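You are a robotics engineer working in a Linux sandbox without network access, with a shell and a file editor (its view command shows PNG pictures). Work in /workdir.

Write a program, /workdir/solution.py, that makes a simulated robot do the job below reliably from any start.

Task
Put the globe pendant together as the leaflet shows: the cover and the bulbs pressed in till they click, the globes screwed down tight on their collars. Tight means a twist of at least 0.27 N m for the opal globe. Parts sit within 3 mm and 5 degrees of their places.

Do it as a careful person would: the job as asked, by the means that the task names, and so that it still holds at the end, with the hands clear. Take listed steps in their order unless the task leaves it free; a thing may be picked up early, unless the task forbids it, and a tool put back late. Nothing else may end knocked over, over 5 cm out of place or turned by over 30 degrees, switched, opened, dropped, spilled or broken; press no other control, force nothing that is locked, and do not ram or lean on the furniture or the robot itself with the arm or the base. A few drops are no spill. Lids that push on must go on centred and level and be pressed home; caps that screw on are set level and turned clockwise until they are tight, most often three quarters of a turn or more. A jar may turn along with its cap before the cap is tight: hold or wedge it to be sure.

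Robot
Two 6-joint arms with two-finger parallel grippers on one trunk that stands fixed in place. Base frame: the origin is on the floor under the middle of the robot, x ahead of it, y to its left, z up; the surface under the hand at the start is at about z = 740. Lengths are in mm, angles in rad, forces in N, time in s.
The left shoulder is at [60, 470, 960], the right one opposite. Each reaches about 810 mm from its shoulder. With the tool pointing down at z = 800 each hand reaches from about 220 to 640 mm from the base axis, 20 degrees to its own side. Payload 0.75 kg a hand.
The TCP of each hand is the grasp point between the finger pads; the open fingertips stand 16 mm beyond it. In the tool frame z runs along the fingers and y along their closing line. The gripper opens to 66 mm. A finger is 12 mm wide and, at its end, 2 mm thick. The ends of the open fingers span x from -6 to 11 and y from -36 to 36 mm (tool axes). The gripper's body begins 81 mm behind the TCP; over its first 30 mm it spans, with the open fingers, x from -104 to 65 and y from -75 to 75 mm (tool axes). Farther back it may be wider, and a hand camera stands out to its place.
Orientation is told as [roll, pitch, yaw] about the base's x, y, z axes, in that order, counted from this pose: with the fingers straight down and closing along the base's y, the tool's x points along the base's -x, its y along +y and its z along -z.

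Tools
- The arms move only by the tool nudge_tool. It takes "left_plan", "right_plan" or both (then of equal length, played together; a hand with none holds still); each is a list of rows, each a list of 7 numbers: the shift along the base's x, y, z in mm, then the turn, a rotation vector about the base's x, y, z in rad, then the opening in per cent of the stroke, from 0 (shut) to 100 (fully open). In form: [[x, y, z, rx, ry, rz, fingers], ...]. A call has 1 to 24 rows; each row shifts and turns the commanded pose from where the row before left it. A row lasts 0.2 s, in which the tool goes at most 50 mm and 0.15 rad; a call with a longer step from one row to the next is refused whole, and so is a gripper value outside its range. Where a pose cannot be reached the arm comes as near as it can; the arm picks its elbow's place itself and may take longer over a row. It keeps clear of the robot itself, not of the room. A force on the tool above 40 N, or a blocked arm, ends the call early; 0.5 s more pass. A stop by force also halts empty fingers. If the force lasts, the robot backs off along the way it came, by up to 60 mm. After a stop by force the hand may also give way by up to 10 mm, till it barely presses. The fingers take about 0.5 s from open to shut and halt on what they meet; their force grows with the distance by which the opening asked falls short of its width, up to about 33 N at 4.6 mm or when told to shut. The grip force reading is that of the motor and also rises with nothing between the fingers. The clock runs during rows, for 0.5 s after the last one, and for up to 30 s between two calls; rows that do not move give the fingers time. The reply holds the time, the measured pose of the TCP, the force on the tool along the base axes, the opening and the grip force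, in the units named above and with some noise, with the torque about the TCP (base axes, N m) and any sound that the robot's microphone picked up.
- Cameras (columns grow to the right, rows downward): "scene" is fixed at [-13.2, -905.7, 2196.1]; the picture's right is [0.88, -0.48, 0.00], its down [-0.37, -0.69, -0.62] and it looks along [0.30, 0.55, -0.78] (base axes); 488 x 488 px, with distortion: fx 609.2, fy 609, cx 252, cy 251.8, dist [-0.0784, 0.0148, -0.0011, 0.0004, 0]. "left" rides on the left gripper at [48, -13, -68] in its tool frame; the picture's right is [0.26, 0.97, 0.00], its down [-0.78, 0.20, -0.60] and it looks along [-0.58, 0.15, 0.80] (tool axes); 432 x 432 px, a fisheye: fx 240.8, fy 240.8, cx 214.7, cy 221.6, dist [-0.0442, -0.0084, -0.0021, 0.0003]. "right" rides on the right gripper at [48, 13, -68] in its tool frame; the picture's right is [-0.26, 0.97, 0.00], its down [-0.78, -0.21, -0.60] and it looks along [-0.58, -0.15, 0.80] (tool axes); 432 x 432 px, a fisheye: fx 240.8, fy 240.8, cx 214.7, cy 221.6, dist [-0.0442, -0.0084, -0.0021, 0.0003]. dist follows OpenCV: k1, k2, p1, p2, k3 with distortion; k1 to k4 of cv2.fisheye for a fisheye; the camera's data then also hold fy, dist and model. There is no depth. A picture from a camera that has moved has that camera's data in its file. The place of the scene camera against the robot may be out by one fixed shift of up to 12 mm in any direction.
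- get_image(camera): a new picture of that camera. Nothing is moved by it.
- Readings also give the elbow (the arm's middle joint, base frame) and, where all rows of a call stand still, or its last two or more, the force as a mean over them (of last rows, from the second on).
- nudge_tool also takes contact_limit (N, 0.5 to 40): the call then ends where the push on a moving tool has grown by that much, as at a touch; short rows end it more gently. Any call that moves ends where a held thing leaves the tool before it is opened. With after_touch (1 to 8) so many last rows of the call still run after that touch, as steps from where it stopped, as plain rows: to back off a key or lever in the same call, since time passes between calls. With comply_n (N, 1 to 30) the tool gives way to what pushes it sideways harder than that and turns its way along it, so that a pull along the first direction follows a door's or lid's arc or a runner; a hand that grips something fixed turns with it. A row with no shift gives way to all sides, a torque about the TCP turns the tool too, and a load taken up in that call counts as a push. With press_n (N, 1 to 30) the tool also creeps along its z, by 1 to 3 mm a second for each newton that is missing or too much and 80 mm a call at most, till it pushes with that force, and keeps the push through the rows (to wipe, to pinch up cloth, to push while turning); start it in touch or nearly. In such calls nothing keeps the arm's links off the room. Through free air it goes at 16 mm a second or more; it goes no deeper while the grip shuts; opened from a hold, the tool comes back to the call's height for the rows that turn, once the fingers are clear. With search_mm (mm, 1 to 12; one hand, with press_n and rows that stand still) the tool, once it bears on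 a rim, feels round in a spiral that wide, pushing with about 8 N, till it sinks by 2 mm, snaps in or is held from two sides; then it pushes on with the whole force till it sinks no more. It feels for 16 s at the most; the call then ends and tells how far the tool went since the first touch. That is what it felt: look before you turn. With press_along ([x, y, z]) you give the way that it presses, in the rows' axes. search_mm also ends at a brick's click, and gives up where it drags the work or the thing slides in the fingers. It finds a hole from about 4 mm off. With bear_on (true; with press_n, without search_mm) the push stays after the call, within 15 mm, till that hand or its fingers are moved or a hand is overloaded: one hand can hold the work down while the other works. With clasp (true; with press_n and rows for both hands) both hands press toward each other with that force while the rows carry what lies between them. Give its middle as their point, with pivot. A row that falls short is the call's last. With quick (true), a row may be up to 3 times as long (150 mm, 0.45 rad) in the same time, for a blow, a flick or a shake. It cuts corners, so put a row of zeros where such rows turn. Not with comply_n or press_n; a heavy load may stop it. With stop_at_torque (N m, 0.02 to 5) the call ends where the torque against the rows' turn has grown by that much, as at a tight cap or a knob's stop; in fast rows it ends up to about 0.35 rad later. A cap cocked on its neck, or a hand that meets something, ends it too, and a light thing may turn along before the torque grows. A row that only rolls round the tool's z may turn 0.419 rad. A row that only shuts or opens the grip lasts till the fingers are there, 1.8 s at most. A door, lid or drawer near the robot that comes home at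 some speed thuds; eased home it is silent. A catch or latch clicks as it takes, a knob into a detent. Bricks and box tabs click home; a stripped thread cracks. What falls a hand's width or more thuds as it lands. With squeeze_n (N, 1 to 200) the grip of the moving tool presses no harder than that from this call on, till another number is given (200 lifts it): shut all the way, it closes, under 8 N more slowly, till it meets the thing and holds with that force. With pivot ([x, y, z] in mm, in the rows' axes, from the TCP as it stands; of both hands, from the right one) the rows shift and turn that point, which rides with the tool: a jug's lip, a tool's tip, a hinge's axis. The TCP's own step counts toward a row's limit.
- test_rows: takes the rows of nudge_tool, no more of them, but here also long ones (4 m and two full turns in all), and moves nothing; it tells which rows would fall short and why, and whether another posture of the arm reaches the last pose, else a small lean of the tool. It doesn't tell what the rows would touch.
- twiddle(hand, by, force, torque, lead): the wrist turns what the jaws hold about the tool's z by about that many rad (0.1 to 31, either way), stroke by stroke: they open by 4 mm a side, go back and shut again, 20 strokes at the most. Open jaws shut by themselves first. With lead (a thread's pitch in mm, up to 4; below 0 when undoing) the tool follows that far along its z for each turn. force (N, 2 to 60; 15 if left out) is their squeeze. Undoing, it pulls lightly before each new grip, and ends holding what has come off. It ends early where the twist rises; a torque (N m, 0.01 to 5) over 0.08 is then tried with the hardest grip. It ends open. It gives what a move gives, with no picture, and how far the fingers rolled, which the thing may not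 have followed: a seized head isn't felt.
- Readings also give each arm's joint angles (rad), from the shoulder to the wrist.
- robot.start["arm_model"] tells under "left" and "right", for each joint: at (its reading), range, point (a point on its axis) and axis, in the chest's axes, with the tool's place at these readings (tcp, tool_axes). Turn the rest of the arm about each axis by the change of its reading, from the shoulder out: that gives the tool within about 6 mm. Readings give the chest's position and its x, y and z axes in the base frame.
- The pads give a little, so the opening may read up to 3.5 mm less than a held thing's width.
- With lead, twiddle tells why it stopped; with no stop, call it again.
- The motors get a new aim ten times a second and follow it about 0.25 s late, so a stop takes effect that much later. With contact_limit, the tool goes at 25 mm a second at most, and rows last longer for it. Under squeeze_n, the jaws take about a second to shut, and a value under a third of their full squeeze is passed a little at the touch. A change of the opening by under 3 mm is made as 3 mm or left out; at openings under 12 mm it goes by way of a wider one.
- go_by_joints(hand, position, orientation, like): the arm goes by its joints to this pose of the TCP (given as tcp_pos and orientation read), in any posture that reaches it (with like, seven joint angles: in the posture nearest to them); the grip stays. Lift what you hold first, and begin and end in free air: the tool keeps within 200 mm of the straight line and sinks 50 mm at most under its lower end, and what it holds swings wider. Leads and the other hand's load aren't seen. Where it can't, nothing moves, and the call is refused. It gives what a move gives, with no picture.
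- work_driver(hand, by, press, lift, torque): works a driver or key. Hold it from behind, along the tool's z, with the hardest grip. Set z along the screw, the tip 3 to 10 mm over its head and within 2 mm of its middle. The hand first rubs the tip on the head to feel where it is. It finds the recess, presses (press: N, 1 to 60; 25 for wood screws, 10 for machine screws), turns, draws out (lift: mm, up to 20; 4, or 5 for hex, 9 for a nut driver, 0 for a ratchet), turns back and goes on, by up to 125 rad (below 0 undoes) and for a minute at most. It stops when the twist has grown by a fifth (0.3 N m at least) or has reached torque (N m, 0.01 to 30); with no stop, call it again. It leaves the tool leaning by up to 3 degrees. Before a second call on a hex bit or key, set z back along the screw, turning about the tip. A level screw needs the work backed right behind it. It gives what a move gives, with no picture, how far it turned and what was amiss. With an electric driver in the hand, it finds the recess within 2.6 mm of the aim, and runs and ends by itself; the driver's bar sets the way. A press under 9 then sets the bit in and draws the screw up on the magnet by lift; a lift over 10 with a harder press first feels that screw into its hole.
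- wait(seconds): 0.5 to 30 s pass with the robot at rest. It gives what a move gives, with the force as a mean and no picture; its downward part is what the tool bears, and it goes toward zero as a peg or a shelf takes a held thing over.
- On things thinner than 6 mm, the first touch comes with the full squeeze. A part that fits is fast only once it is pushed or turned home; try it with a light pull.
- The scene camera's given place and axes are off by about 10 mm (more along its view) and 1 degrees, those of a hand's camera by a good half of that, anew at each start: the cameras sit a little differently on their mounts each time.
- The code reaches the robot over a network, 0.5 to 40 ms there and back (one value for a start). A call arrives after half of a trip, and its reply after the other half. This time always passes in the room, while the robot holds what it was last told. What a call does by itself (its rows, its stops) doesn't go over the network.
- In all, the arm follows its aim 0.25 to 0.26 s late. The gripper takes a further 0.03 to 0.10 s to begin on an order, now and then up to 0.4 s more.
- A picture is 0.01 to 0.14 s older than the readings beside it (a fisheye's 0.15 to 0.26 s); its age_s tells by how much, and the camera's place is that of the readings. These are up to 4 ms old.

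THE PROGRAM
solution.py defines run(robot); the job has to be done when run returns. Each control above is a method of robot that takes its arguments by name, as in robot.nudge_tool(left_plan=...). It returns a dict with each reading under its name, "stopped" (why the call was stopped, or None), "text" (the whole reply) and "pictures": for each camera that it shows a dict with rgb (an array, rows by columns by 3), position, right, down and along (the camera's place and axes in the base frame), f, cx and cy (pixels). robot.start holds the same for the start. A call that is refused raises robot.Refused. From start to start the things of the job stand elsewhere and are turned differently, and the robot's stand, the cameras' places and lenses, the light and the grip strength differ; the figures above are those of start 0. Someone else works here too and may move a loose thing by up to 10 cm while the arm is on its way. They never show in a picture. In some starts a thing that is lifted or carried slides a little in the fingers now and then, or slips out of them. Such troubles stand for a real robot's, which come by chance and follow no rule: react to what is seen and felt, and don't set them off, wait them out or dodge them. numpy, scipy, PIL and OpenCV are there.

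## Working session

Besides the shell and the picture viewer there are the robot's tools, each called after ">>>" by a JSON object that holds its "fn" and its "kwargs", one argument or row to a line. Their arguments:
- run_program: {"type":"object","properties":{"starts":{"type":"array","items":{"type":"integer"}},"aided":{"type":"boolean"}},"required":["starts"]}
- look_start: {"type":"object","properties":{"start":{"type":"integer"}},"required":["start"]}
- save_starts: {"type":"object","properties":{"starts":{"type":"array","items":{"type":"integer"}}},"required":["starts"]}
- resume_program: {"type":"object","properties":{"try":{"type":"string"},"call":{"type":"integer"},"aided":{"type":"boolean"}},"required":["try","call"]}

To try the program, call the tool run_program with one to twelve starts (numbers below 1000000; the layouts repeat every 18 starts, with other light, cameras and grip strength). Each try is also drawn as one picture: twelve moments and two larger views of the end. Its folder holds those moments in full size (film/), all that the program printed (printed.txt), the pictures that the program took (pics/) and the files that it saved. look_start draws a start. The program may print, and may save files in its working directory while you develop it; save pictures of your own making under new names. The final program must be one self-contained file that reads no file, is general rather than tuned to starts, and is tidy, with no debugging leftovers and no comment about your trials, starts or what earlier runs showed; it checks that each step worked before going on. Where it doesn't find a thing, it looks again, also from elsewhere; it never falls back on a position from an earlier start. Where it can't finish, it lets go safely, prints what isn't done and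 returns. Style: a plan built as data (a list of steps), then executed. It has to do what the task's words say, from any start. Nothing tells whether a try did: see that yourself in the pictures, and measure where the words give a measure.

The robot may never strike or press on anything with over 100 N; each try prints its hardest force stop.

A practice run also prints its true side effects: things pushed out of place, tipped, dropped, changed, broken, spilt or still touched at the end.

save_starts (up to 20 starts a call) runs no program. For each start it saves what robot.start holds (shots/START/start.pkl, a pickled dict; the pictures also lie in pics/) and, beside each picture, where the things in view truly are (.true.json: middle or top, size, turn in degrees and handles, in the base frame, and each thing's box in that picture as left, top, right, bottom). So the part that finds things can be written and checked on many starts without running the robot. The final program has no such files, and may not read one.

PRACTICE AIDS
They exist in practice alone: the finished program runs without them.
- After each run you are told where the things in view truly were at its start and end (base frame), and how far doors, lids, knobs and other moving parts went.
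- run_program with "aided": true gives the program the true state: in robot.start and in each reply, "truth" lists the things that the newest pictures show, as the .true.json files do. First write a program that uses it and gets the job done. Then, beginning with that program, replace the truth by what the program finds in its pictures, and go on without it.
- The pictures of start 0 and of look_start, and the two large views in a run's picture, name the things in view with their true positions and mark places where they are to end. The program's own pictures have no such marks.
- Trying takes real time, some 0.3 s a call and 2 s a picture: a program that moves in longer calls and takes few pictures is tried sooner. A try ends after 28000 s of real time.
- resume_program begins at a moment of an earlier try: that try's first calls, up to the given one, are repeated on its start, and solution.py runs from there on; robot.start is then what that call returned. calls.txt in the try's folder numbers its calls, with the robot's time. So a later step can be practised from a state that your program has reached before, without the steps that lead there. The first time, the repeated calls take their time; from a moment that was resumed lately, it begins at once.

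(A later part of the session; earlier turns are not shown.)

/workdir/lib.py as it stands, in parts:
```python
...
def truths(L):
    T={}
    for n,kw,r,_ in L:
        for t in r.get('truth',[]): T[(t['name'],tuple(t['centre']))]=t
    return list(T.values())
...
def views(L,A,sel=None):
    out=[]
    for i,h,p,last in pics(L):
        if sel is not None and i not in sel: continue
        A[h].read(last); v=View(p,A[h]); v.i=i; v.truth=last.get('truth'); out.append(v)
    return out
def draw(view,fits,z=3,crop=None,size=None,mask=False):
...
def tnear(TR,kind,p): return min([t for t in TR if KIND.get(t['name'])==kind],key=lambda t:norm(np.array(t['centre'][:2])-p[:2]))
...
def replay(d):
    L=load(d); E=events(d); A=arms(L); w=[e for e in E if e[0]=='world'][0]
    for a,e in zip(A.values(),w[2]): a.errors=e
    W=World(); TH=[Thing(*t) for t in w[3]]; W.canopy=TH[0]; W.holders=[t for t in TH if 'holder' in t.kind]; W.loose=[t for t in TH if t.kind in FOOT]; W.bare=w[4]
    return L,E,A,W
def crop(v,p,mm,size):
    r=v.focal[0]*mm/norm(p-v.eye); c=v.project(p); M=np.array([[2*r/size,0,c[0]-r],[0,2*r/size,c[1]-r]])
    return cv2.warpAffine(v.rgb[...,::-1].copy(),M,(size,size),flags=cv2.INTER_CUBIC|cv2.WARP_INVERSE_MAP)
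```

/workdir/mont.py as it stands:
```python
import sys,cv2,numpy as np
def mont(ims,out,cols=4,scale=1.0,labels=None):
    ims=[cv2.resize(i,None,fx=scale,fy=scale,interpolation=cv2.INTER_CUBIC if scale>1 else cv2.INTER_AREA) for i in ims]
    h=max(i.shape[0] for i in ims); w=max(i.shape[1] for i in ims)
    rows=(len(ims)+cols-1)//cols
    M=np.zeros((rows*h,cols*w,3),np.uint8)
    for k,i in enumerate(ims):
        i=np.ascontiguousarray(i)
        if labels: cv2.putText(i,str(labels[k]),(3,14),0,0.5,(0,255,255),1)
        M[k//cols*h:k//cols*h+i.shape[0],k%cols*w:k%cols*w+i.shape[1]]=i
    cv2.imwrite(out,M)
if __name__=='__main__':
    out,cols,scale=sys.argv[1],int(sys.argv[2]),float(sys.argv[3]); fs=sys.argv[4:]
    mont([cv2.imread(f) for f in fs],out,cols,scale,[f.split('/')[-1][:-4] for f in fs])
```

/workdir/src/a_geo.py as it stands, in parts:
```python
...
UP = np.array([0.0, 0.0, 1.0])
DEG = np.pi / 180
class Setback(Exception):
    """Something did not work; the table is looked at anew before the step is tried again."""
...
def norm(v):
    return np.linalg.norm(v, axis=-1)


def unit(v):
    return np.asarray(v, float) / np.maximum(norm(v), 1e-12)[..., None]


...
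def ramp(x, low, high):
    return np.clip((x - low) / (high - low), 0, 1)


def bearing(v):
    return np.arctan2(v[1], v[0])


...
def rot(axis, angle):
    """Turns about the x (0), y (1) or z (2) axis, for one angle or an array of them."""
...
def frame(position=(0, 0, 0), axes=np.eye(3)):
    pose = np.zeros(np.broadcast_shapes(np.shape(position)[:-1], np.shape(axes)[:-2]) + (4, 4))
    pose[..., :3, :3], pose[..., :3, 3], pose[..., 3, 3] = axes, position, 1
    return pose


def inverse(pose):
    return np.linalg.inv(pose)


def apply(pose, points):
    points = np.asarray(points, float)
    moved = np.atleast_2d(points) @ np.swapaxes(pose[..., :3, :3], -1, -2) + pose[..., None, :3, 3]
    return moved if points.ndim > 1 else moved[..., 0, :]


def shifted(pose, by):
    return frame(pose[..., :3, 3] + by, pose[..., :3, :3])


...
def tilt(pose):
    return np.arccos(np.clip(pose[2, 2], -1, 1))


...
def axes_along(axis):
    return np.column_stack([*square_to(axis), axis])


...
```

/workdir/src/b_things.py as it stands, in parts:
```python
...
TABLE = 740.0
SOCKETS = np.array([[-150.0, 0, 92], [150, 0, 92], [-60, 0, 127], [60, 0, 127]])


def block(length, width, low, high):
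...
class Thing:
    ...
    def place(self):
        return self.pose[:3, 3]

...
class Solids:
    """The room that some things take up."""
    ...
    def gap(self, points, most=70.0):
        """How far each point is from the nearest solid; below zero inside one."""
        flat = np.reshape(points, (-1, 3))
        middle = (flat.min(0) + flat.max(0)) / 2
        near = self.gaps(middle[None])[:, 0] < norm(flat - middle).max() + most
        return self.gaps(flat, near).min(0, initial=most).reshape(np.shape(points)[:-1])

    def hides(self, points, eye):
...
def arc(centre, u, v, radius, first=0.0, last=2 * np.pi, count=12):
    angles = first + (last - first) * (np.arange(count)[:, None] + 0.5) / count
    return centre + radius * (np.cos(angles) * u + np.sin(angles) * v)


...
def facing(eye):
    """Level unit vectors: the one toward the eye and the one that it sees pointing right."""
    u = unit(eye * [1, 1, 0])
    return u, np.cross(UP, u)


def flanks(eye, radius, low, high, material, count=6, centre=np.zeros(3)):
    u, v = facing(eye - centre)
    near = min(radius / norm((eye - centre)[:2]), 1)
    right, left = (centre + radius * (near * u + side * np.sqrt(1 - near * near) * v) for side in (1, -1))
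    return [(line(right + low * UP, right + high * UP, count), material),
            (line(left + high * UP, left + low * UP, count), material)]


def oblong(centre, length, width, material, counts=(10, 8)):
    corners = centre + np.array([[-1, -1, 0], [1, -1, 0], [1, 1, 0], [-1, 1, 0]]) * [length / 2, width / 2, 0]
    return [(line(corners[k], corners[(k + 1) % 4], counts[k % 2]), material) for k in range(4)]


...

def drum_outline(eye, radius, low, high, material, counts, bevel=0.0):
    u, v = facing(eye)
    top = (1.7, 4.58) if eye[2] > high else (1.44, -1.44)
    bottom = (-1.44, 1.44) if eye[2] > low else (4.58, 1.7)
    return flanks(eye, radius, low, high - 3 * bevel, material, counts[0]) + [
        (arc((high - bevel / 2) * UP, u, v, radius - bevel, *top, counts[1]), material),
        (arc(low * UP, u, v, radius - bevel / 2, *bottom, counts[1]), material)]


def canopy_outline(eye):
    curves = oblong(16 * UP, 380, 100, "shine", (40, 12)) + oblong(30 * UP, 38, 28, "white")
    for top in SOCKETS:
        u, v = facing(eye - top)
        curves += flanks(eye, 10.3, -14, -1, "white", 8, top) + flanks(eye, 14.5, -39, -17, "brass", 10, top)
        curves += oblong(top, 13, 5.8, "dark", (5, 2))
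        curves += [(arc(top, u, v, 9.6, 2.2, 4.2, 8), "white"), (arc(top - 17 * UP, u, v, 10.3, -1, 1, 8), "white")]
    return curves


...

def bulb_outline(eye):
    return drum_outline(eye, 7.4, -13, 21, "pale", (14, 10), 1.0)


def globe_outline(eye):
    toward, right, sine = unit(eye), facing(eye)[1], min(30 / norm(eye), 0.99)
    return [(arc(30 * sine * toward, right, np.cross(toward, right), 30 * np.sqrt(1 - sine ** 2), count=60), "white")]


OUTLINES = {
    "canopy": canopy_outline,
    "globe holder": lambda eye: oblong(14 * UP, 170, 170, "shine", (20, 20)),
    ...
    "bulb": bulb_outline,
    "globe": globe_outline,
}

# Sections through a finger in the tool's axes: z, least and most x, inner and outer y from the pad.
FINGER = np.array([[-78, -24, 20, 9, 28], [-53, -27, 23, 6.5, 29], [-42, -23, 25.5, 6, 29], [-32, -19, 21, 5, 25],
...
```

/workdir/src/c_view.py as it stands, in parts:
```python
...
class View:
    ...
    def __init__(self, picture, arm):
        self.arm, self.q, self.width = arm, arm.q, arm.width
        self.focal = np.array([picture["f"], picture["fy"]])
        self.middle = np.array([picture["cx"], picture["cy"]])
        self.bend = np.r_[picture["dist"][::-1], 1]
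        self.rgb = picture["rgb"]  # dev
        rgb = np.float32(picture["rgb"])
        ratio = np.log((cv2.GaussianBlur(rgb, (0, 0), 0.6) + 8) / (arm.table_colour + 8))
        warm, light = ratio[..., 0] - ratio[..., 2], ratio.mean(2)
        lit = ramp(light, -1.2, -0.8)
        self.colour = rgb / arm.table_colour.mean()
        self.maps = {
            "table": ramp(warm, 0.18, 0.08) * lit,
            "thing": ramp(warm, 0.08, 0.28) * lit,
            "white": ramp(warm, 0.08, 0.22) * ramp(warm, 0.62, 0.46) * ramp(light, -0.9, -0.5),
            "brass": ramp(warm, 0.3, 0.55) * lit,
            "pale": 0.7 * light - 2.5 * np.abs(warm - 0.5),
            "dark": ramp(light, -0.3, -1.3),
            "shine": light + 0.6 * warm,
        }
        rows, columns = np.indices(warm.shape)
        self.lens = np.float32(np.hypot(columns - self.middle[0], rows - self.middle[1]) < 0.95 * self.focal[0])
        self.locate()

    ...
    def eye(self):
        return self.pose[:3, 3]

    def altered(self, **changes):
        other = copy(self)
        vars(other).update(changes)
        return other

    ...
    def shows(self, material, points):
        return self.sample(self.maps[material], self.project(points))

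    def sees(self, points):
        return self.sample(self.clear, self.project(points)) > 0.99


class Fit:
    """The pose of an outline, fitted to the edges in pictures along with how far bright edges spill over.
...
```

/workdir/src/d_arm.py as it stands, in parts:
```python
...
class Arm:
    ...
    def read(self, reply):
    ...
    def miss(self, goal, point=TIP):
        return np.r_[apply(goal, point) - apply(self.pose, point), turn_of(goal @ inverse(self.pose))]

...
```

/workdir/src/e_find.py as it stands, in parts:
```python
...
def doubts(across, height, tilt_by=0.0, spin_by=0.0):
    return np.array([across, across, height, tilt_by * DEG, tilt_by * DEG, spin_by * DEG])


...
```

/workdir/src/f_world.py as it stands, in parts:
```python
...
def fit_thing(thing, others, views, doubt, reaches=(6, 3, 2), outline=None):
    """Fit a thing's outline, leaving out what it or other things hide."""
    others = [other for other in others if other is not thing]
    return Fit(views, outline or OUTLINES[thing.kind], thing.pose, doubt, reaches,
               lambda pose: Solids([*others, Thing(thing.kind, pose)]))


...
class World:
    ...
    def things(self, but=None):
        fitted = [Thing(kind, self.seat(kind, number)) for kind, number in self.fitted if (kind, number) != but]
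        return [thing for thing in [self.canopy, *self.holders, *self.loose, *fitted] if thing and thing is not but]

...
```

View /workdir/v/a.png

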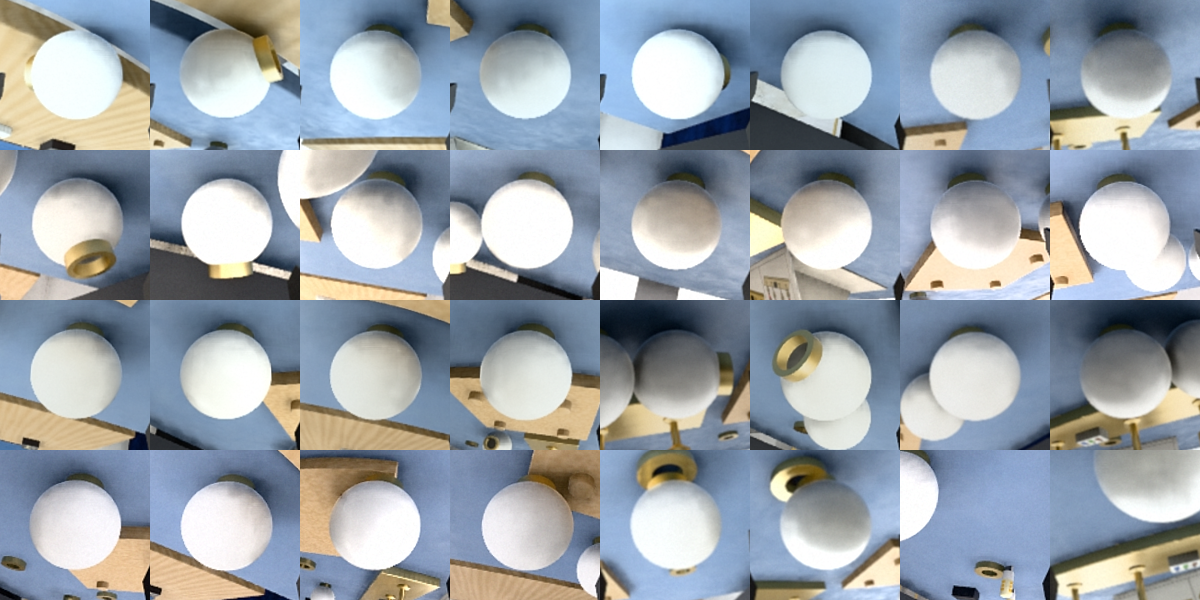

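```bash
cd /workdir && python3 - <<'E'
p='src/c_view.py'; t=open(p).read()
t=t.replace('''            "shine": light + 0.6 * warm,
''','''            "shine": light + 0.6 * warm,
            "warm": 1.5 * warm,
            "plain": ramp(np.abs(warm - 0.3), 0.28, 0.08),
''')
open(p,'w').write(t)
p='src/b_things.py'; t=open(p).read()
t=t.replace('''OUTLINES = {
    "canopy"''','''def chips_outline(eye):
    """A bulb with the edge of its white band and those of its chips that face the eye."""
    curves = bulb_outline(eye) + [(arc(-4 * UP, *facing(eye), 7.5, -1.1, 1.1, 10), "warm")]
    for out, z in product(rot(2, np.arange(4) * np.pi / 2)[:, 0], CHIPS):
        if out @ unit(eye - 7.7 * out) > 0.35:
            chip = frame(7.7 * out + z * UP, np.column_stack([np.cross(UP, out), UP, out]))
            curves += [(apply(chip, curve), material) for curve, material in oblong(0, 3.6, 3.6, "warm", (2, 2))[1::2]]
    return curves


def beside_globe(points, eye):
    """Which points a globe at the origin does not hide."""
    rays = unit(eye - points)
    return norm(points - rays * np.minimum(np.sum(points * rays, 1), 0)[:, None]) > 30.5


def neck_outline(eye):
    """A globe with as much of its neck as shows."""
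    neck = [(curve[beside_globe(curve, eye)], "warm") for curve, _ in drum_outline(eye, 13, -34, -27.7, "", (5, 20))]
    return globe_outline(eye) + [(curve, material) for curve, material in neck if len(curve) > 1]


OUTLINES = {
    "canopy"''')
t=t.replace('''    "globe": globe_outline,
}
''','''    "globe": globe_outline,
}
DETAILS = OUTLINES | {"bulb": chips_outline, "globe": neck_outline}
''')
t=t.replace('''[60, 0, 127]])
''','''[60, 0, 127]])
CHIPS = (0.3, 5.3, 10.3)
''')
open(p,'w').write(t)
E
cat > t2.py <<'E'
from lib import *
acc=[];n=0;zs=[];BP=[]
ang,z=np.meshgrid(np.arange(0,360,2)*DEG,np.arange(22,-14,-.25))
for s in (0,6,8,10,12):
    L,E,A,W=replay(f'009_start{s}'); TR=truths(L); E=[e for e in E if e[0]=='vantage']
    for t in W.loose:
        V=views(L,A,[e[1] for e in E if norm(e[3][:3,3]-t.place)<1]) if t.kind in('bulb','globe') else 0
        if not V: continue
        tr=tnear(V[0].truth,t.kind,t.place)
        f=fit_thing(t,W.things(),V,doubts(5,5,3,10),(12,6,3,2)); print(s,t.kind,tr['tilt'],(f.place-tr['centre']),round(f.support,2),round(f.bloom,2),end=' | ')
        if t.kind=='bulb' and tr['tilt']<2:
            T=frame(f.place,rot(2,tr['yaw']*DEG)); N=np.dstack([np.cos(ang),np.sin(ang),0*z]); P=apply(T,(7.6*N+z[...,None]*UP).reshape(-1,3)).reshape(N.shape)
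            for v in V:
                w=ramp(np.sum(unit(v.eye-P)*(N@T[:3,:3].T),2),.4,.8); acc.append((w*v.shows('warm',P)/1.5,w))
                u,r=facing(apply(inverse(T),v.eye)); BP.append(v.shows('warm',apply(T,[[0,0,-19],[4.7,0,-19],[-4.7,0,-19],9*r-19*UP,-9*r-19*UP,7.5*u-8.5*UP,7.5*u+16*UP]))/1.5)
    print()
m=sum(a for a,w in acc)/sum(w for a,w in acc); np.set_printoptions(precision=2)
print(m.reshape(len(z),4,45).mean(1)[:,[0,1,44]].mean(1)[::2]); print(m.reshape(len(z),4,45).mean(1)[67])
print(np.percentile(BP,[5,25,50,75,95],0))
E
python3 t2.py
```

```text
0 globe 0 [-2.6  1.9  1.7] 0.8 0.0 | 0 globe 61 [-1.8  0.7 -0.7] 0.88 0.23 | 0 globe 0 [-3.9  2.5  1.6] 0.99 -0.04 | 0 globe 78 [-5.2  0.4 -1.3] 0.78 0.08 | 0 bulb 0 [-2.4  2.1 -1.1] 0.7 -0.03 | 0 bulb 91 [-3.1  1.6 -0.4] 0.7 0.1 | 0 bulb 0 [-1.7  1.5 -1.3] 0.78 -0.09 | 0 bulb 0 [-2.3  1.9 -1.3] 0.69 -0.05 | 
6 globe 0 [4.3 0.1 3.7] 0.81 -0.14 | 6 globe 0 [5.  0.6 1.5] 0.78 -0.15 | 6 globe 0 [ 4.4 -1.2  0.3] 0.82 0.21 | 6 globe 153 [ 4.5  0.3 -5.7] 0.8 0.11 | 6 bulb 0 [ 3.8  1.5 -0.5] 0.65 0.02 | 6 bulb 0 [ 4.6  0.6 -0. ] 0.72 -0.14 | 6 bulb 0 [3.3 1.  0.4] 0.78 0.05 | 6 bulb 0 [  6.5  44.4 -10.6] 0.01 -0.01 | 
8 globe 0 [ 1.2 -1.   1.8] 0.99 0.03 | 8 globe 0 [1.  0.9 3.6] 0.72 0.28 | 8 globe 0 [1.5 1.9 4.4] 0.7 -0.02 | 8 globe 0 [2.1 2.3 3.7] 0.57 -0.22 | 8 bulb 91 [ 5.9  1.4 -0.7] 0.65 -0.07 | 8 bulb 0 [4.2 1.8 0.1] 0.67 -0.17 | 8 bulb 0 [ 3.7  1.4 -1. ] 0.52 0.03 | 8 bulb 0 [ 4.8  1.3 -0.6] 0.62 0.12 | 
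10 globe 0 [ 8.9 -1.8  2.1] 1.0 0.09 | 10 globe 0 [ 9.1 -1.7  1. ] 0.93 0.12 | 10 globe 0 [ 8.5 -0.3  1.3] 0.53 -0.2 | 10 globe 98 [ 8.3 -5.3 -1.5] 0.42 0.01 | 10 bulb 0 [ 6.4 -0.9 -1.2] 0.62 -0.05 | 10 bulb 0 [ 6.6 -0.6 -1.5] 0.68 -0.09 | 10 bulb 0 [ 5.7 -1.5 -0.2] 0.65 -0.09 | 10 bulb 91 [ 0.9  2.5 -1.1] 0.57 0.08 | 
12 globe 0 [ 36.5 -40.2   2.6] 0.0 -0.0 | 12 globe 0 [-5.7  1.9  1.6] 0.92 0.04 | 12 globe 0 [-7.5  4.7  3. ] 0.8 -0.1 | 12 globe 0 [-7.8  4.   1.8] 0.95 0.09 | 12 bulb 0 [-0.   2.8 -0.3] 0.64 -0.06 | 12 bulb 0 [-2.2  2.6 -1.2] 0.67 0.0 | 12 bulb 0 [-3.6  3.7  0.6] 0.52 -0.09 | 12 bulb 0 [-0.7  3.8  0.1] 0.61 -0.12 | 
[0.47 0.5  0.52 0.53 0.54 0.55 0.55 0.55 0.56 0.56 0.56 0.59 0.66 0.82 1.09 1.43 1.73 1.88 1.85 1.63 1.32 1.04 0.9  0.94 1.13 1.43 1.71 1.87 1.83 1.61 1.31 1.06 0.93 0.97 1.15
 1.43 1.7  1.85 1.8  1.58 1.28 0.99 0.77 0.61 0.51 0.43 0.37 0.33 0.3  0.29 0.28 0.28 0.28 0.27 0.27 0.27 0.27 0.27 0.27 0.27 0.27 0.28 0.28 0.28 0.28 0.27 0.27 0.27 0.26 0.25
 0.23 0.22]
[1.05 1.04 1.03 1.   0.97 0.92 0.87 0.81 0.76 0.7  0.65 0.61 0.59 0.57 0.55 0.54 0.54 0.54 0.54 0.54 0.54 0.54 0.54 0.54 0.54 0.54 0.54 0.54 0.54 0.55 0.55 0.56 0.57 0.59 0.62
 0.66 0.71 0.77 0.83 0.89 0.95 0.99 1.02 1.04 1.05]
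[[ 0.01  0.01  0.01 -0.02 -0.03  0.09  0.51]
 [ 0.2   0.14  0.17 -0.    0.    0.24  0.56]
 [ 0.24  0.25  0.22  0.04  0.02  0.29  0.61]
 [ 0.3   0.3   0.3   0.07  0.08  0.32  0.65]
 [ 0.6   0.48  0.84  0.7   0.84  0.43  0.79]]
```

```bash
cd /workdir && cat > t2.py <<'E'
from lib import *
D=[]
for s in (0,6,8,10,12):
    L,E,A,W=replay(f'009_start{s}'); E=[e for e in E if e[0]=='vantage']
    for t in W.loose:
        if t.kind!='bulb' or tilt(t.pose)>.3: continue
        for v in views(L,A,[e[1] for e in E if norm(e[3][:3,3]-t.place)<1]):
            f=Fit([v],bulb_outline,frame(t.place),doubts(5,1),(12,6,3,2))
            if f.support>.5: D.append((v,f.pose))
def mk(h,top,r=7.5):
    def o(eye):
        c=(top-h)*UP; S=np.array([r,r,h])
        return flanks(eye,r,-13,top-h,'pale',14)+[(arc(-13*UP,*facing(eye),r,-1.44,1.44,10),'pale'),(c+S/30*globe_outline((eye-c)/S*30)[0][0][1:30:2],'pale')]
    return o
for h,top in product((2,3,4,5,7),(20.5,21,22)):
    F=[Fit([v],mk(h,top),p,doubts(5,1),(4,2,1.5)) for v,p in D]
    M=np.array([np.where(f.state==2,f.miss,np.nan) for f in F])
    print(h,top,'%.3f rms %.3f z %.2f'%(np.mean([f.support for f in F]),np.sqrt(np.nanmean(M**2)),np.median([f.place[2] for f in F])))
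F=[Fit([v],mk(4,21),p,doubts(5,1),(4,2,1.5)) for v,p in D]
mont([draw(f.views[0],[f],6,6,300) for f in F[::6][:8]],'v/a.png',4,1)
E
python3 t2.py
```

```text
2 20.5 0.739 rms 0.423 z 760.80
2 21 0.718 rms 0.390 z 760.33
2 22 0.676 rms 0.441 z 759.39
3 20.5 0.764 rms 0.420 z 761.16
3 21 0.765 rms 0.393 z 760.78
3 22 0.741 rms 0.408 z 759.66
4 20.5 0.776 rms 0.419 z 761.45
4 21 0.782 rms 0.373 z 761.08
4 22 0.762 rms 0.366 z 760.01
5 20.5 0.760 rms 0.429 z 761.70
5 21 0.777 rms 0.384 z 761.38
5 22 0.763 rms 0.357 z 760.31
7 20.5 0.649 rms 0.439 z 761.59
7 21 0.699 rms 0.422 z 761.51
7 22 0.728 rms 0.411 z 760.73
```

```bash
cd /workdir && python3 - <<'E'
p='src/b_things.py'; t=open(p).read()
a=t.index("def drum_outline"); b=t.index("def canopy_outline")
t=t[:a]+'''def drum_outline(eye, radius, low, high, material, counts):
    """The two flanks, the bottom and the top."""
    top = (1.7, 4.58) if eye[2] > high else (1.44, -1.44)
    bottom = (-1.44, 1.44) if eye[2] > low else (4.58, 1.7)
    return flanks(eye, radius, low, high, material, counts[0]) + [
        (arc(z * UP, *facing(eye), radius, *span, counts[1]), material) for z, span in ((low, bottom), (high, top))]


def rim(eye, centre, radii, count):
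    """The edge of a ball, which may be flattened, from its right over its top."""
    eye = (eye - centre) / radii
    toward, right, sine = unit(eye), facing(eye)[1], min(1 / norm(eye), 0.99)
    return centre + radii * arc(sine * toward, right, np.cross(toward, right), np.sqrt(1 - sine ** 2), count=count)


'''+t[b:]
a=t.index("def bulb_outline"); b=t.index("def chips_outline")
t=t[:a]+'''def bulb_outline(eye):
    return drum_outline(eye, 7.5, -13, 17, "pale", (14, 10))[:3] + [(rim(eye, 17 * UP, (7.5, 7.5, 4), 24)[:12], "pale")]


def globe_outline(eye):
    return [(rim(eye, 0, 30, 60), "white")]


'''+t[b:]
t=t.replace("CHIPS = (0.3, 5.3, 10.3)","CHIPS = (2.6, 7.6, 12.6)").replace("arc(-4 * UP, *facing","arc(-1 * UP, *facing").replace('oblong(0, 3.6, 3.6, "warm", (2, 2))[1::2]','oblong(0, 3.5, 3.5, "warm", (2, 2))[1::2]')
open(p,'w').write(t)
E
cat > src/fa_close.py <<'E'
# ------------------------------------------------------------------------------------------ parts from close by

def evidence(view, solids, material, points):
    """What a picture shows at some points, and whether it can see them."""
    return view.shows(material, points), view.sees(points) & ~solids.hides(points, view.eye)


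def orient_bulb(pose, views, solids):
    """Which end has the white band, where the chips run, and which way the flat base stands; and how clear that is."""
    def contrast(material, first, second):
        total = 0.0
        for view in views:
            values, seen = evidence(view, solids, material, apply(pose, [*first, *second]))
            total += np.mean(np.subtract(*np.split(values, 2)) * np.logical_and(*np.split(seen, 2)))
        return total

    if tilt(pose) > 45 * DEG and contrast("plain", [15 * UP, 17 * UP], [-7 * UP, -9 * UP]) > 0:
        pose = pose @ frame(8 * UP, rot(0, np.pi))
    angles, wave = np.arange(0, 360, 5) * DEG, 0
    for view, z in product(views, CHIPS):
        outs = rot(2, angles)[..., 0]
        points = apply(pose, 7.6 * outs + z * UP)
        values, seen = evidence(view, solids, "warm", points)
        square = ramp(np.sum(outs @ pose[:3, :3].T * unit(view.eye - points), 1), 0.2, 0.45)
        wave += np.sum(ramp(values, 1.1, 2.2) * seen * square * np.exp(4j * angles))
    pose = pose @ frame(axes=rot(2, np.angle(wave) / 4))
    ends = np.array([[x, 0, z] for x in (-4.7, 4.7) for z in (-20.3, -19, -17.5)])
    lead = contrast("plain", ends, ends[:, [1, 0, 2]])
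    return pose @ frame(axes=rot(2, (lead < 0) * np.pi / 2)), abs(lead) / 0.5


def orient_globe(pose, views, solids):
    """Where on a globe's skin the pictures agree on brass, and how clear that is."""
    heights = np.linspace(-1, 1, 1200)
    ways = rot(2, 2.39996 * np.arange(1200))[..., 0] * np.sqrt(1 - heights[:, None] ** 2) + np.outer(heights, UP)
    votes = np.zeros(len(ways))
    for view in views:
        values, seen = evidence(view, solids, "warm", pose[:3, 3] + 33.5 * ways)
        eye = view.eye - pose[:3, 3]
        votes += (3 * ramp(values, 0.45, 0.85) - 2) * seen * beside_globe(33.5 * ways, eye) * 150 / norm(eye)
    score = ramp(ways @ ways.T, np.cos(25 * DEG), np.cos(18 * DEG)) @ votes + 3 * (heights < -0.998)
    best = ways[score.argmax()]
    return frame(pose[:3, 3], axes_along(-best)), (score.max() - score[ways @ best < np.cos(30 * DEG)].max()) / 5


def study(part, things, views):
    """A bulb's or globe's whole pose from several pictures, and how clear it is: 1 is clear enough."""
    doubt = doubts(4, 2, 3, 10) if part.kind == "bulb" else doubts(4, 3)
    fits = [(view, fit_thing(part, things, [view], doubt, (12, 6, 3, 2))) for view in views]
    fits = [(view, fit) for view, fit in fits if fit.sure > 0.3]
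    if not fits:
        raise Setback(f"a {part.kind} is no longer where it was")
    place = np.average([fit.place for _, fit in fits], 0, [norm(view.eye - fit.place) ** -3 for view, fit in fits])
    views = [view.altered(pose=shifted(view.pose, place - fit.place)) for view, fit in fits]
    others = [thing for thing in things if thing is not part]
    pose = fit_thing(Thing(part.kind, frame(place, part.pose[:3, :3])), others, views, doubt).pose
    pose, clearness = {"bulb": orient_bulb, "globe": orient_globe}[part.kind](pose, views, Solids(others))
    fit = fit_thing(Thing(part.kind, pose), others, views, doubts(2, 2, 6, 6), (4, 3, 2), DETAILS[part.kind])
    study.fit = fit  # dev
    return fit.pose, clearness
E
cat > t2.py <<'E'
from lib import *
ims=[]
for s in (0,6,8,10,12):
    L,E,A,W=replay(f'009_start{s}'); SV=views(L,A,range(E[0][1]+1)); E=[e for e in E if e[0]=='vantage']
    for t in W.loose:
        V=views(L,A,[e[1] for e in E if norm(e[3][:3,3]-t.place)<1]) if t.kind in('bulb','globe') else 0
        if not V: continue
        tr=tnear(V[0].truth,t.kind,t.place); o=f"{s} {t.kind} t{tr['tilt']} y{tr['yaw']%180:.0f}:"
        far=sorted((v for v in SV if v.sees(t.place)),key=lambda v:norm(v.eye-t.place))[:4] if t.kind=='globe' else []
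        for n in range(1,len(V)+1):
            try: p,c=study(t,W.things(),V[:n]+far); o+=f'  t{tilt(p)/DEG:.0f} y{bearing(p[:,0 if t.kind=="bulb" else 2])/DEG%180:.0f} z{p[2,3]-tr["centre"][2]:.1f} c{c:.1f} s{study.fit.support:.2f} |'
            except Setback: o+=' gone'
        print(o)
        if tr['tilt']>3 or len(ims)%8==2: ims+=[draw(v,[study.fit],5,6,250) for v in study.fit.views[:2]]
mont(ims[:18],'v/a.png',6,1)
E
python3 t2.py
```

```text
Traceback (most recent call last):
  File "/workdir/t2.py", line 11, in <module>
    try: p,c=study(t,W.things(),V[:n]+far); o+=f'  t{tilt(p)/DEG:.0f} y{bearing(p[:,0 if t.kind=="bulb" else 2])/DEG%180:.0f} z{p[2,3]-tr["centre"][2]:.1f} c{c:.1f} s{study.fit.support:.2f} |'
             ^^^^^
NameError: name 'study' is not defined
```

```bash
cd /workdir && git init -q 2>/dev/null; mv src/g_plan.py src/h_plan.py && mv src/fa_close.py src/g_close.py && python3 t2.py
```

```text
0 globe t0 y7:  t10 y87 z1.7 c0.4 s0.96 |  t7 y116 z1.7 c4.3 s0.87 |
0 globe t61 y23:  t69 y3 z-0.1 c2.5 s0.87 |  t70 y3 z-0.3 c2.8 s0.85 |
0 globe t0 y43:  t7 y134 z1.9 c0.0 s0.89 |  t21 y8 z1.7 c0.0 s0.91 |
0 globe t78 y173:  t120 y52 z-0.7 c2.9 s0.54 |  t100 y125 z-0.9 c1.2 s0.52 |
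0 bulb t0 y174:  t4 y79 z0.2 c0.1 s0.73 |  t1 y168 z-0.3 c0.7 s0.62 |  t1 y172 z-0.4 c1.5 s0.63 |
0 bulb t91 y140:  t91 y142 z-1.5 c0.1 s0.70 |  t91 y147 z-0.4 c0.6 s0.59 |  t91 y147 z-0.4 c0.9 s0.58 |
0 bulb t0 y23:  t1 y15 z-0.7 c0.4 s0.71 |  t2 y21 z-0.4 c0.1 s0.62 |  t1 y23 z-0.4 c0.5 s0.64 |
0 bulb t0 y102:  t1 y92 z-0.8 c0.6 s0.63 |  t2 y93 z-0.5 c1.3 s0.58 |  t0 y106 z-0.2 c1.7 s0.67 |
6 globe t0 y126:  t11 y12 z3.7 c0.3 s0.90 |  t11 y10 z3.7 c0.9 s0.85 |
6 globe t0 y175:  t7 y56 z1.3 c1.6 s0.84 |  t10 y94 z1.4 c1.2 s0.84 |
6 globe t0 y89:  t10 y87 z1.0 c1.7 s0.91 |  t10 y90 z0.8 c1.6 s0.87 |
6 globe t153 y102:  t150 y53 z-5.1 c22.5 s0.72 |  t158 y37 z-5.2 c27.7 s0.72 |
6 bulb t0 y11:  t4 y14 z0.3 c0.8 s0.71 |  t0 y12 z0.0 c0.7 s0.76 |  t0 y12 z0.0 c0.7 s0.76 |
6 bulb t0 y178:  t3 y175 z1.3 c0.3 s0.72 |  t1 y174 z0.7 c1.0 s0.67 |  t2 y174 z0.6 c2.5 s0.68 |
6 bulb t0 y26:  t4 y26 z1.1 c0.2 s0.94 |  t1 y24 z0.9 c1.4 s0.77 |  t0 y24 z1.1 c1.6 s0.76 |
6 bulb t0 y26: gone gone gone
8 globe t0 y81:  t26 y17 z1.7 c2.6 s0.92 |  t11 y17 z1.8 c1.9 s0.96 |
8 globe t0 y2:  t79 y94 z3.7 c2.9 s0.66 |  t78 y96 z3.7 c12.3 s0.65 |
8 globe t0 y14:  t15 y87 z4.4 c3.8 s0.91 |  t15 y87 z4.3 c1.3 s0.91 |
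8 globe t0 y66:  t8 y148 z3.2 c0.8 s0.73 |  t8 y163 z3.2 c0.8 s0.72 |
8 bulb t91 y101:  t89 y93 z-1.8 c1.1 s0.71 |  t91 y100 z-0.7 c1.6 s0.71 |  t90 y99 z-1.2 c2.5 s0.71 |
8 bulb t0 y74:  t4 y79 z0.7 c1.1 s0.83 |  t2 y75 z0.7 c1.4 s0.74 |  t1 y78 z0.7 c2.5 s0.78 |
8 bulb t0 y15:  t3 y101 z-0.3 c0.3 s0.80 |  t2 y11 z-0.7 c0.2 s0.72 |  t2 y11 z-0.7 c0.2 s0.72 |
8 bulb t0 y33:  t3 y35 z0.5 c0.0 s0.71 |  t1 y35 z0.2 c0.0 s0.70 |  t1 y35 z0.2 c0.0 s0.70 |
10 globe t0 y20:  t10 y94 z1.9 c3.2 s0.89 |  t10 y94 z2.1 c1.3 s0.89 |
10 globe t0 y175:  t14 y108 z1.1 c1.4 s0.85 |  t17 y110 z1.2 c0.5 s0.84 |
10 globe t0 y143:  t7 y124 z1.0 c0.6 s0.85 |  t8 y130 z0.8 c0.5 s0.80 |
10 globe t98 y174:  t104 y95 z-2.8 c13.6 s0.65 |  t103 y90 z-2.2 c25.5 s0.65 |
10 bulb t0 y26:  t4 y27 z-0.3 c0.3 s0.73 |  t1 y24 z-0.4 c1.6 s0.73 |  t1 y24 z-0.2 c2.4 s0.65 |
10 bulb t0 y176:  t1 y1 z-0.6 c0.6 s0.54 |  t1 y1 z-0.6 c0.6 s0.54 |  t1 y174 z-0.7 c0.9 s0.64 |
10 bulb t0 y153:  t4 y144 z0.7 c0.7 s0.68 |  t1 y149 z0.6 c1.0 s0.61 |  t1 y147 z0.7 c1.9 s0.63 |
10 bulb t91 y60:  t92 y60 z-0.1 c0.9 s0.77 |  t91 y60 z-0.8 c2.3 s0.72 |  t91 y59 z-0.6 c3.4 s0.73 |
12 globe t0 y3:  t0 y120 z1.7 c0.6 s1.00 |  t0 y120 z1.7 c0.6 s1.00 |
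12 globe t0 y100:  t38 y105 z1.5 c3.8 s0.83 |  t42 y68 z1.8 c5.9 s0.77 |
12 globe t0 y66:  t89 y167 z2.9 c3.5 s0.65 |  t76 y151 z3.0 c6.0 s0.64 |
12 globe t0 y6:  t18 y61 z1.8 c3.4 s0.94 |  t27 y62 z2.0 c0.9 s0.92 |
12 bulb t0 y120:  t3 y121 z0.2 c1.5 s0.83 |  t3 y120 z0.5 c2.7 s0.75 |  t1 y122 z0.2 c2.5 s0.75 |
12 bulb t0 y176:  t4 y175 z-0.4 c1.1 s0.86 |  t1 y174 z-0.4 c1.3 s0.80 |  t1 y174 z-0.5 c2.3 s0.69 |
12 bulb t0 y25:  t3 y25 z0.8 c0.7 s0.71 |  t1 y25 z0.1 c0.8 s0.76 |  t1 y25 z0.2 c1.3 s0.71 |
12 bulb t0 y141:  t2 y138 z0.7 c0.3 s0.77 |  t2 y139 z0.8 c1.8 s0.68 |  t1 y140 z0.6 c1.5 s0.67 |
```

```bash
cd /workdir && cat > t3.py <<'E'
from lib import *
ims=[]
for s,ks in ((0,(1,2,3)),(8,(1,)),(12,(1,2)),(10,(1,3))):
    L,E,A,W=replay(f'009_start{s}'); SV=views(L,A,range(E[0][1]+1)); E=[e for e in E if e[0]=='vantage']
    for k in ks:
        t=W.loose[k]; V=views(L,A,[e[1] for e in E if norm(e[3][:3,3]-t.place)<1])
        far=sorted((v for v in SV if v.sees(t.place)),key=lambda v:norm(v.eye-t.place))[:4]
        study(t,W.things(),V+far); vs=study.fit.views
        ims+=[draw(v,[study.fit],4,12,220) for v in vs[:2]]
        v=vs[1].altered(rgb=np.uint8(np.dstack([ramp(vs[1].maps['warm'],0,1.5)*255]*3))); ims.append(crop(v,t.place,45,220))
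mont(ims,'v/a.png',6,1)
E
python3 t3.py
```

```text
(no output)
```

View /workdir/v/a.png

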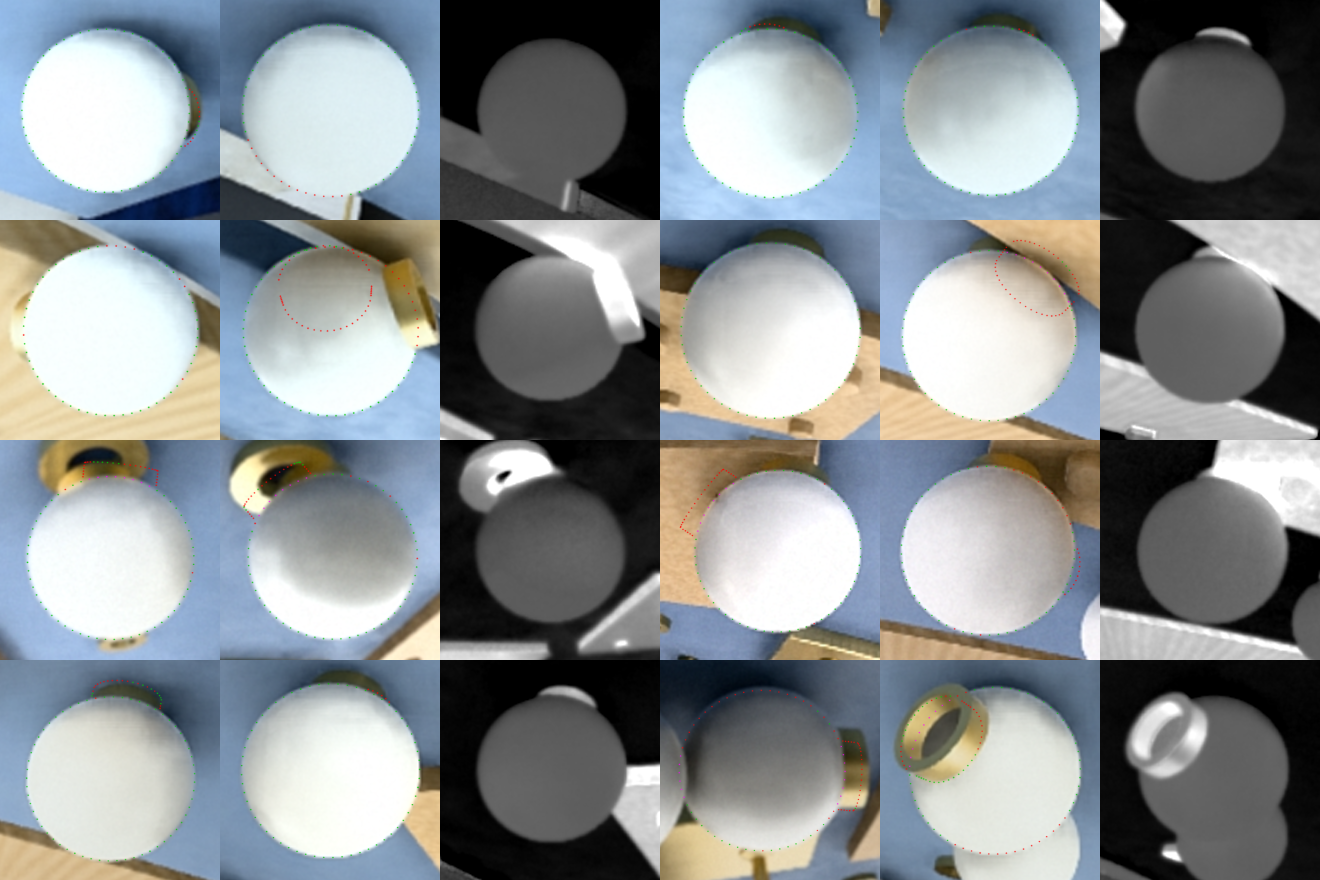

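```bash
cd /workdir && cat > t3.py <<'E'
from lib import *
D=[]
for s,k in ((6,3),(10,3)):
    L,E,A,W=replay(f'009_start{s}'); SV=views(L,A,range(E[0][1]+1)); E=[e for e in E if e[0]=='vantage']
    t=W.loose[k]; V=views(L,A,[e[1] for e in E if norm(e[3][:3,3]-t.place)<1])
    far=sorted((v for v in SV if v.sees(t.place)),key=lambda v:norm(v.eye-t.place))[:4]
    p,c=study(t,W.things(),V+far); D.append((study.fit.views,p))
for r,e in product((12.5,13,13.5,14),(34,35,36,37)):
    def o(eye):
        neck = [(curve[beside_globe(curve, eye)], "warm") for curve, _ in drum_outline(eye, r, -e, -27.9, "", (5, 20))[:3]]
        return globe_outline(eye) + [(curve, material) for curve, material in neck if len(curve) > 1]
    F=[Fit(v,o,p,doubts(2,2,10,10),(8,4,3,2)) for v,p in D]
    print(r,e,[(f.hits,round(f.support,2),round(tilt(f.pose)/DEG),round(float(np.sqrt(np.mean(f.miss[f.state==2]**2))),2)) for f in F])
E
python3 t3.py | sed 's/np.float64//g'
```

```text
12.5 34 [(407, (0.75), 149, 0.32), (297, (0.58), 102, 0.34)]
12.5 35 [(416, (0.77), 149, 0.3), (308, (0.6), 102, 0.35)]
12.5 36 [(400, (0.74), 152, 0.26), (301, (0.59), 103, 0.38)]
12.5 37 [(383, (0.72), 153, 0.3), (289, (0.56), 104, 0.38)]
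13 34 [(404, (0.75), 149, 0.31), (299, (0.58), 101, 0.33)]
13 35 [(424, (0.79), 150, 0.27), (305, (0.59), 101, 0.34)]
13 36 [(402, (0.75), 153, 0.25), (296, (0.58), 101, 0.33)]
13 37 [(387, (0.73), 153, 0.31), (292, (0.57), 102, 0.36)]
13.5 34 [(402, (0.75), 150, 0.31), (306, (0.6), 101, 0.38)]
13.5 35 [(422, (0.79), 150, 0.25), (302, (0.59), 100, 0.36)]
13.5 36 [(409, (0.77), 151, 0.29), (300, (0.58), 100, 0.36)]
13.5 37 [(369, (0.7), 152, 0.31), (289, (0.56), 101, 0.39)]
14 34 [(403, (0.75), 151, 0.3), (307, (0.6), 99, 0.37)]
14 35 [(429, (0.8), 152, 0.26), (322, (0.63), 99, 0.36)]
14 36 [(419, (0.79), 152, 0.34), (314, (0.61), 99, 0.38)]
14 37 [(377, (0.71), 153, 0.26), (280, (0.55), 100, 0.39)]
```

```bash
cd /workdir && python3 - <<'E'
p='src/b_things.py'; t=open(p).read()
t=t.replace('''    neck = [(curve[beside_globe(curve, eye)], "warm") for curve, _ in drum_outline(eye, 13, -34, -27.7, "", (5, 20))]
    return globe_outline(eye) + [(curve, material) for curve, material in neck if len(curve) > 1]''','''    neck = [curve[beside_globe(curve, eye)] for curve, _ in drum_outline(eye, 13.8, -35, -27, "", (6, 24))[:3]]
    return globe_outline(eye) + [(curve, "warm") for curve in neck if len(curve) > 1]''')
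open(p,'w').write(t)
p='src/g_close.py'; t=open(p).read()
a=t.index("def orient_globe"); b=t.index("def study")
t=t[:a]+'''def orient_globe(pose, views, solids):
    """Where on a globe the pictures agree on brass that is not just background; and how clear that is."""
    heights = np.linspace(-1, 1, 1500)
    ways = rot(2, 2.39996 * np.arange(1500))[..., 0] * np.sqrt(1 - heights[:, None] ** 2) + np.outer(heights, UP)
    centre, votes = pose[:3, 3], np.zeros(len(ways))
    for view in views:
        eye, points = view.eye - centre, centre + 34.3 * ways
        warmth, seen = evidence(view, solids, "warm", points)
        beyond = centre + 41 * unit(ways - np.outer(ways @ unit(eye), unit(eye)))
        stands_out = ramp(sum(np.abs(view.shows(m, points) - view.shows(m, beyond)) for m in ("warm", "shine")), .2, .6)
        vote = ramp(warmth, 0.75, 1.0) * stands_out - 2 * ramp(warmth, 0.75, 0.5)
        votes += vote * seen * beside_globe(33 * ways, eye) * 150 / norm(eye)
    angles = np.arccos(np.clip(ways @ ways.T, -1, 1)) / DEG
    score = (ramp(angles, 25, 20) * (0.3 + 0.7 * ramp(angles, 8, 14))) @ votes
    score[0] += 6
    score[1:][heights[1:] < -0.55] = -np.inf  # at rest a globe stands on its neck or lies on its side
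    best = score.argmax()
    return frame(centre, axes_along(-ways[best])), (score[best] - score[angles[best] > 30].max()) / 5


'''+t[b:]
open(p,'w').write(t)
E
python3 t2.py | grep globe
```

```text
0 globe t0 y7:  t4 y85 z1.8 c6.2 s0.96 |  t5 y85 z1.7 c9.8 s0.89 |
0 globe t61 y23:  t64 y4 z-0.1 c2.4 s0.93 |  t64 y3 z-0.3 c3.3 s0.91 |
0 globe t0 y43:  t4 y48 z1.8 c0.1 s0.93 |  t4 y145 z1.7 c0.1 s0.92 |
0 globe t78 y173:  t119 y55 z-0.7 c1.2 s0.50 |  t81 y74 z-0.9 c0.9 s0.62 |
6 globe t0 y126:  t5 y10 z3.7 c1.6 s0.92 |  t4 y4 z3.6 c2.1 s0.87 |
6 globe t0 y175:  t3 y74 z1.3 c9.4 s0.87 |  t3 y95 z1.4 c9.6 s0.85 |
6 globe t0 y89:  t3 y117 z1.0 c10.3 s0.87 |  t4 y20 z0.7 c12.5 s0.89 |
6 globe t153 y102:  t151 y39 z-5.0 c25.9 s0.86 |  t151 y40 z-5.2 c32.9 s0.84 |
8 globe t0 y81:  t4 y9 z1.7 c8.1 s0.99 |  t3 y153 z1.7 c13.9 s0.96 |
8 globe t0 y2:  t74 y113 z3.8 c0.8 s0.66 |  t61 y94 z3.7 c4.2 s0.69 |
8 globe t0 y14:  t5 y86 z4.4 c1.5 s0.94 |  t4 y5 z4.3 c12.4 s0.90 |
8 globe t0 y66:  t4 y140 z3.2 c1.5 s0.76 |  t4 y147 z3.2 c1.5 s0.74 |
10 globe t0 y20:  t4 y105 z1.8 c7.0 s0.90 |  t3 y31 z2.0 c13.3 s0.85 |
10 globe t0 y175:  t4 y102 z1.0 c11.3 s0.89 |  t4 y38 z1.2 c16.3 s0.85 |
10 globe t0 y143:  t4 y132 z1.0 c1.3 s0.85 |  t4 y123 z0.9 c1.7 s0.78 |
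10 globe t98 y174:  t99 y93 z-2.7 c16.7 s0.67 |  t99 y94 z-2.1 c31.4 s0.68 |
12 globe t0 y3:  t0 y120 z1.7 c1.3 s1.00 |  t0 y120 z1.7 c1.3 s1.00 |
12 globe t0 y100:  t45 y83 z1.6 c1.9 s0.80 |  t2 y22 z1.7 c5.4 s0.87 |
12 globe t0 y66:  t48 y147 z2.9 c0.5 s0.73 |  t60 y80 z3.0 c0.9 s0.85 |
12 globe t0 y6:  t4 y60 z1.7 c5.7 s1.00 |  t4 y45 z2.0 c7.5 s0.96 |
```

```bash
cd /workdir && python3 - <<'E'
p='src/b_things.py'; t=open(p).read()
t=t.replace('drum_outline(eye, 13.8, -35, -27,','drum_outline(eye, 13.5, -34, -27,')
open(p,'w').write(t)
p='src/g_close.py'; t=open(p).read()
t=t.replace('''    score[0] += 6
''','''    air_under_it = min(solids.gap(centre - 27 * UP), centre[2] - 27 - TABLE)
    score[0] += 5 + np.clip(12 * (air_under_it - 3.5), -25, 25)
''').replace("ramp(warmth, 0.75, 1.0) * stands_out - 2 * ramp(warmth, 0.75, 0.5)","ramp(warmth, 0.65, 0.95) * stands_out - 2 * ramp(warmth, 0.75, 0.45)")
open(p,'w').write(t)
E
python3 t2.py | grep globe | cut -c1-100; python3 t3.py >/dev/null
```

```text
0 globe t0 y7:  t9 y85 z1.8 c11.1 s0.96 |  t8 y85 z1.7 c14.8 s0.87 |
0 globe t61 y23:  t68 y4 z-0.1 c7.8 s0.88 |  t68 y4 z-0.3 c8.7 s0.86 |
0 globe t0 y43:  t9 y45 z1.8 c5.0 s0.95 |  t8 y127 z1.7 c5.1 s0.91 |
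0 globe t78 y173:  t117 y54 z-0.8 c1.3 s0.51 |  t84 y64 z-0.9 c0.6 s0.64 |
6 globe t0 y126:  t9 y13 z3.7 c6.4 s0.91 |  t9 y11 z3.7 c6.9 s0.83 |
6 globe t0 y175:  t6 y52 z1.3 c14.3 s0.83 |  t8 y96 z1.4 c14.7 s0.84 |
6 globe t0 y89:  t7 y87 z1.0 c15.1 s0.91 |  t9 y24 z0.7 c17.4 s0.88 |
6 globe t153 y102:  t150 y37 z-5.0 c29.3 s0.81 |  t150 y37 z-5.1 c36.7 s0.79 |
8 globe t0 y81:  t9 y17 z1.7 c12.9 s1.00 |  t9 y17 z1.8 c18.8 s0.96 |
8 globe t0 y2:  t9 y82 z3.8 c3.2 s0.99 |  t71 y101 z3.7 c0.9 s0.64 |
8 globe t0 y14:  t9 y92 z4.4 c6.3 s0.95 |  t5 y98 z4.3 c17.2 s0.91 |
8 globe t0 y66:  t7 y155 z3.2 c6.4 s0.73 |  t7 y159 z3.2 c6.4 s0.72 |
10 globe t0 y20:  t7 y98 z1.8 c11.9 s0.89 |  t8 y66 z2.0 c16.9 s0.85 |
10 globe t0 y175:  t8 y104 z1.0 c14.1 s0.86 |  t8 y51 z1.2 c21.3 s0.82 |
10 globe t0 y143:  t7 y124 z1.0 c6.1 s0.84 |  t7 y124 z0.9 c6.5 s0.77 |
10 globe t98 y174:  t100 y94 z-2.5 c17.0 s0.67 |  t100 y93 z-2.1 c34.2 s0.66 |
12 globe t0 y3:  t0 y120 z1.7 c6.1 s1.00 |  t0 y120 z1.7 c6.1 s1.00 |
12 globe t0 y100:  t6 y89 z1.5 c2.2 s0.86 |  t7 y19 z1.7 c9.3 s0.87 |
12 globe t0 y66:  t52 y146 z2.9 c0.4 s0.70 |  t61 y80 z2.9 c0.8 s0.86 |
12 globe t0 y6:  t8 y62 z1.7 c10.5 s1.00 |  t8 y62 z2.0 c12.4 s0.96 |
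```

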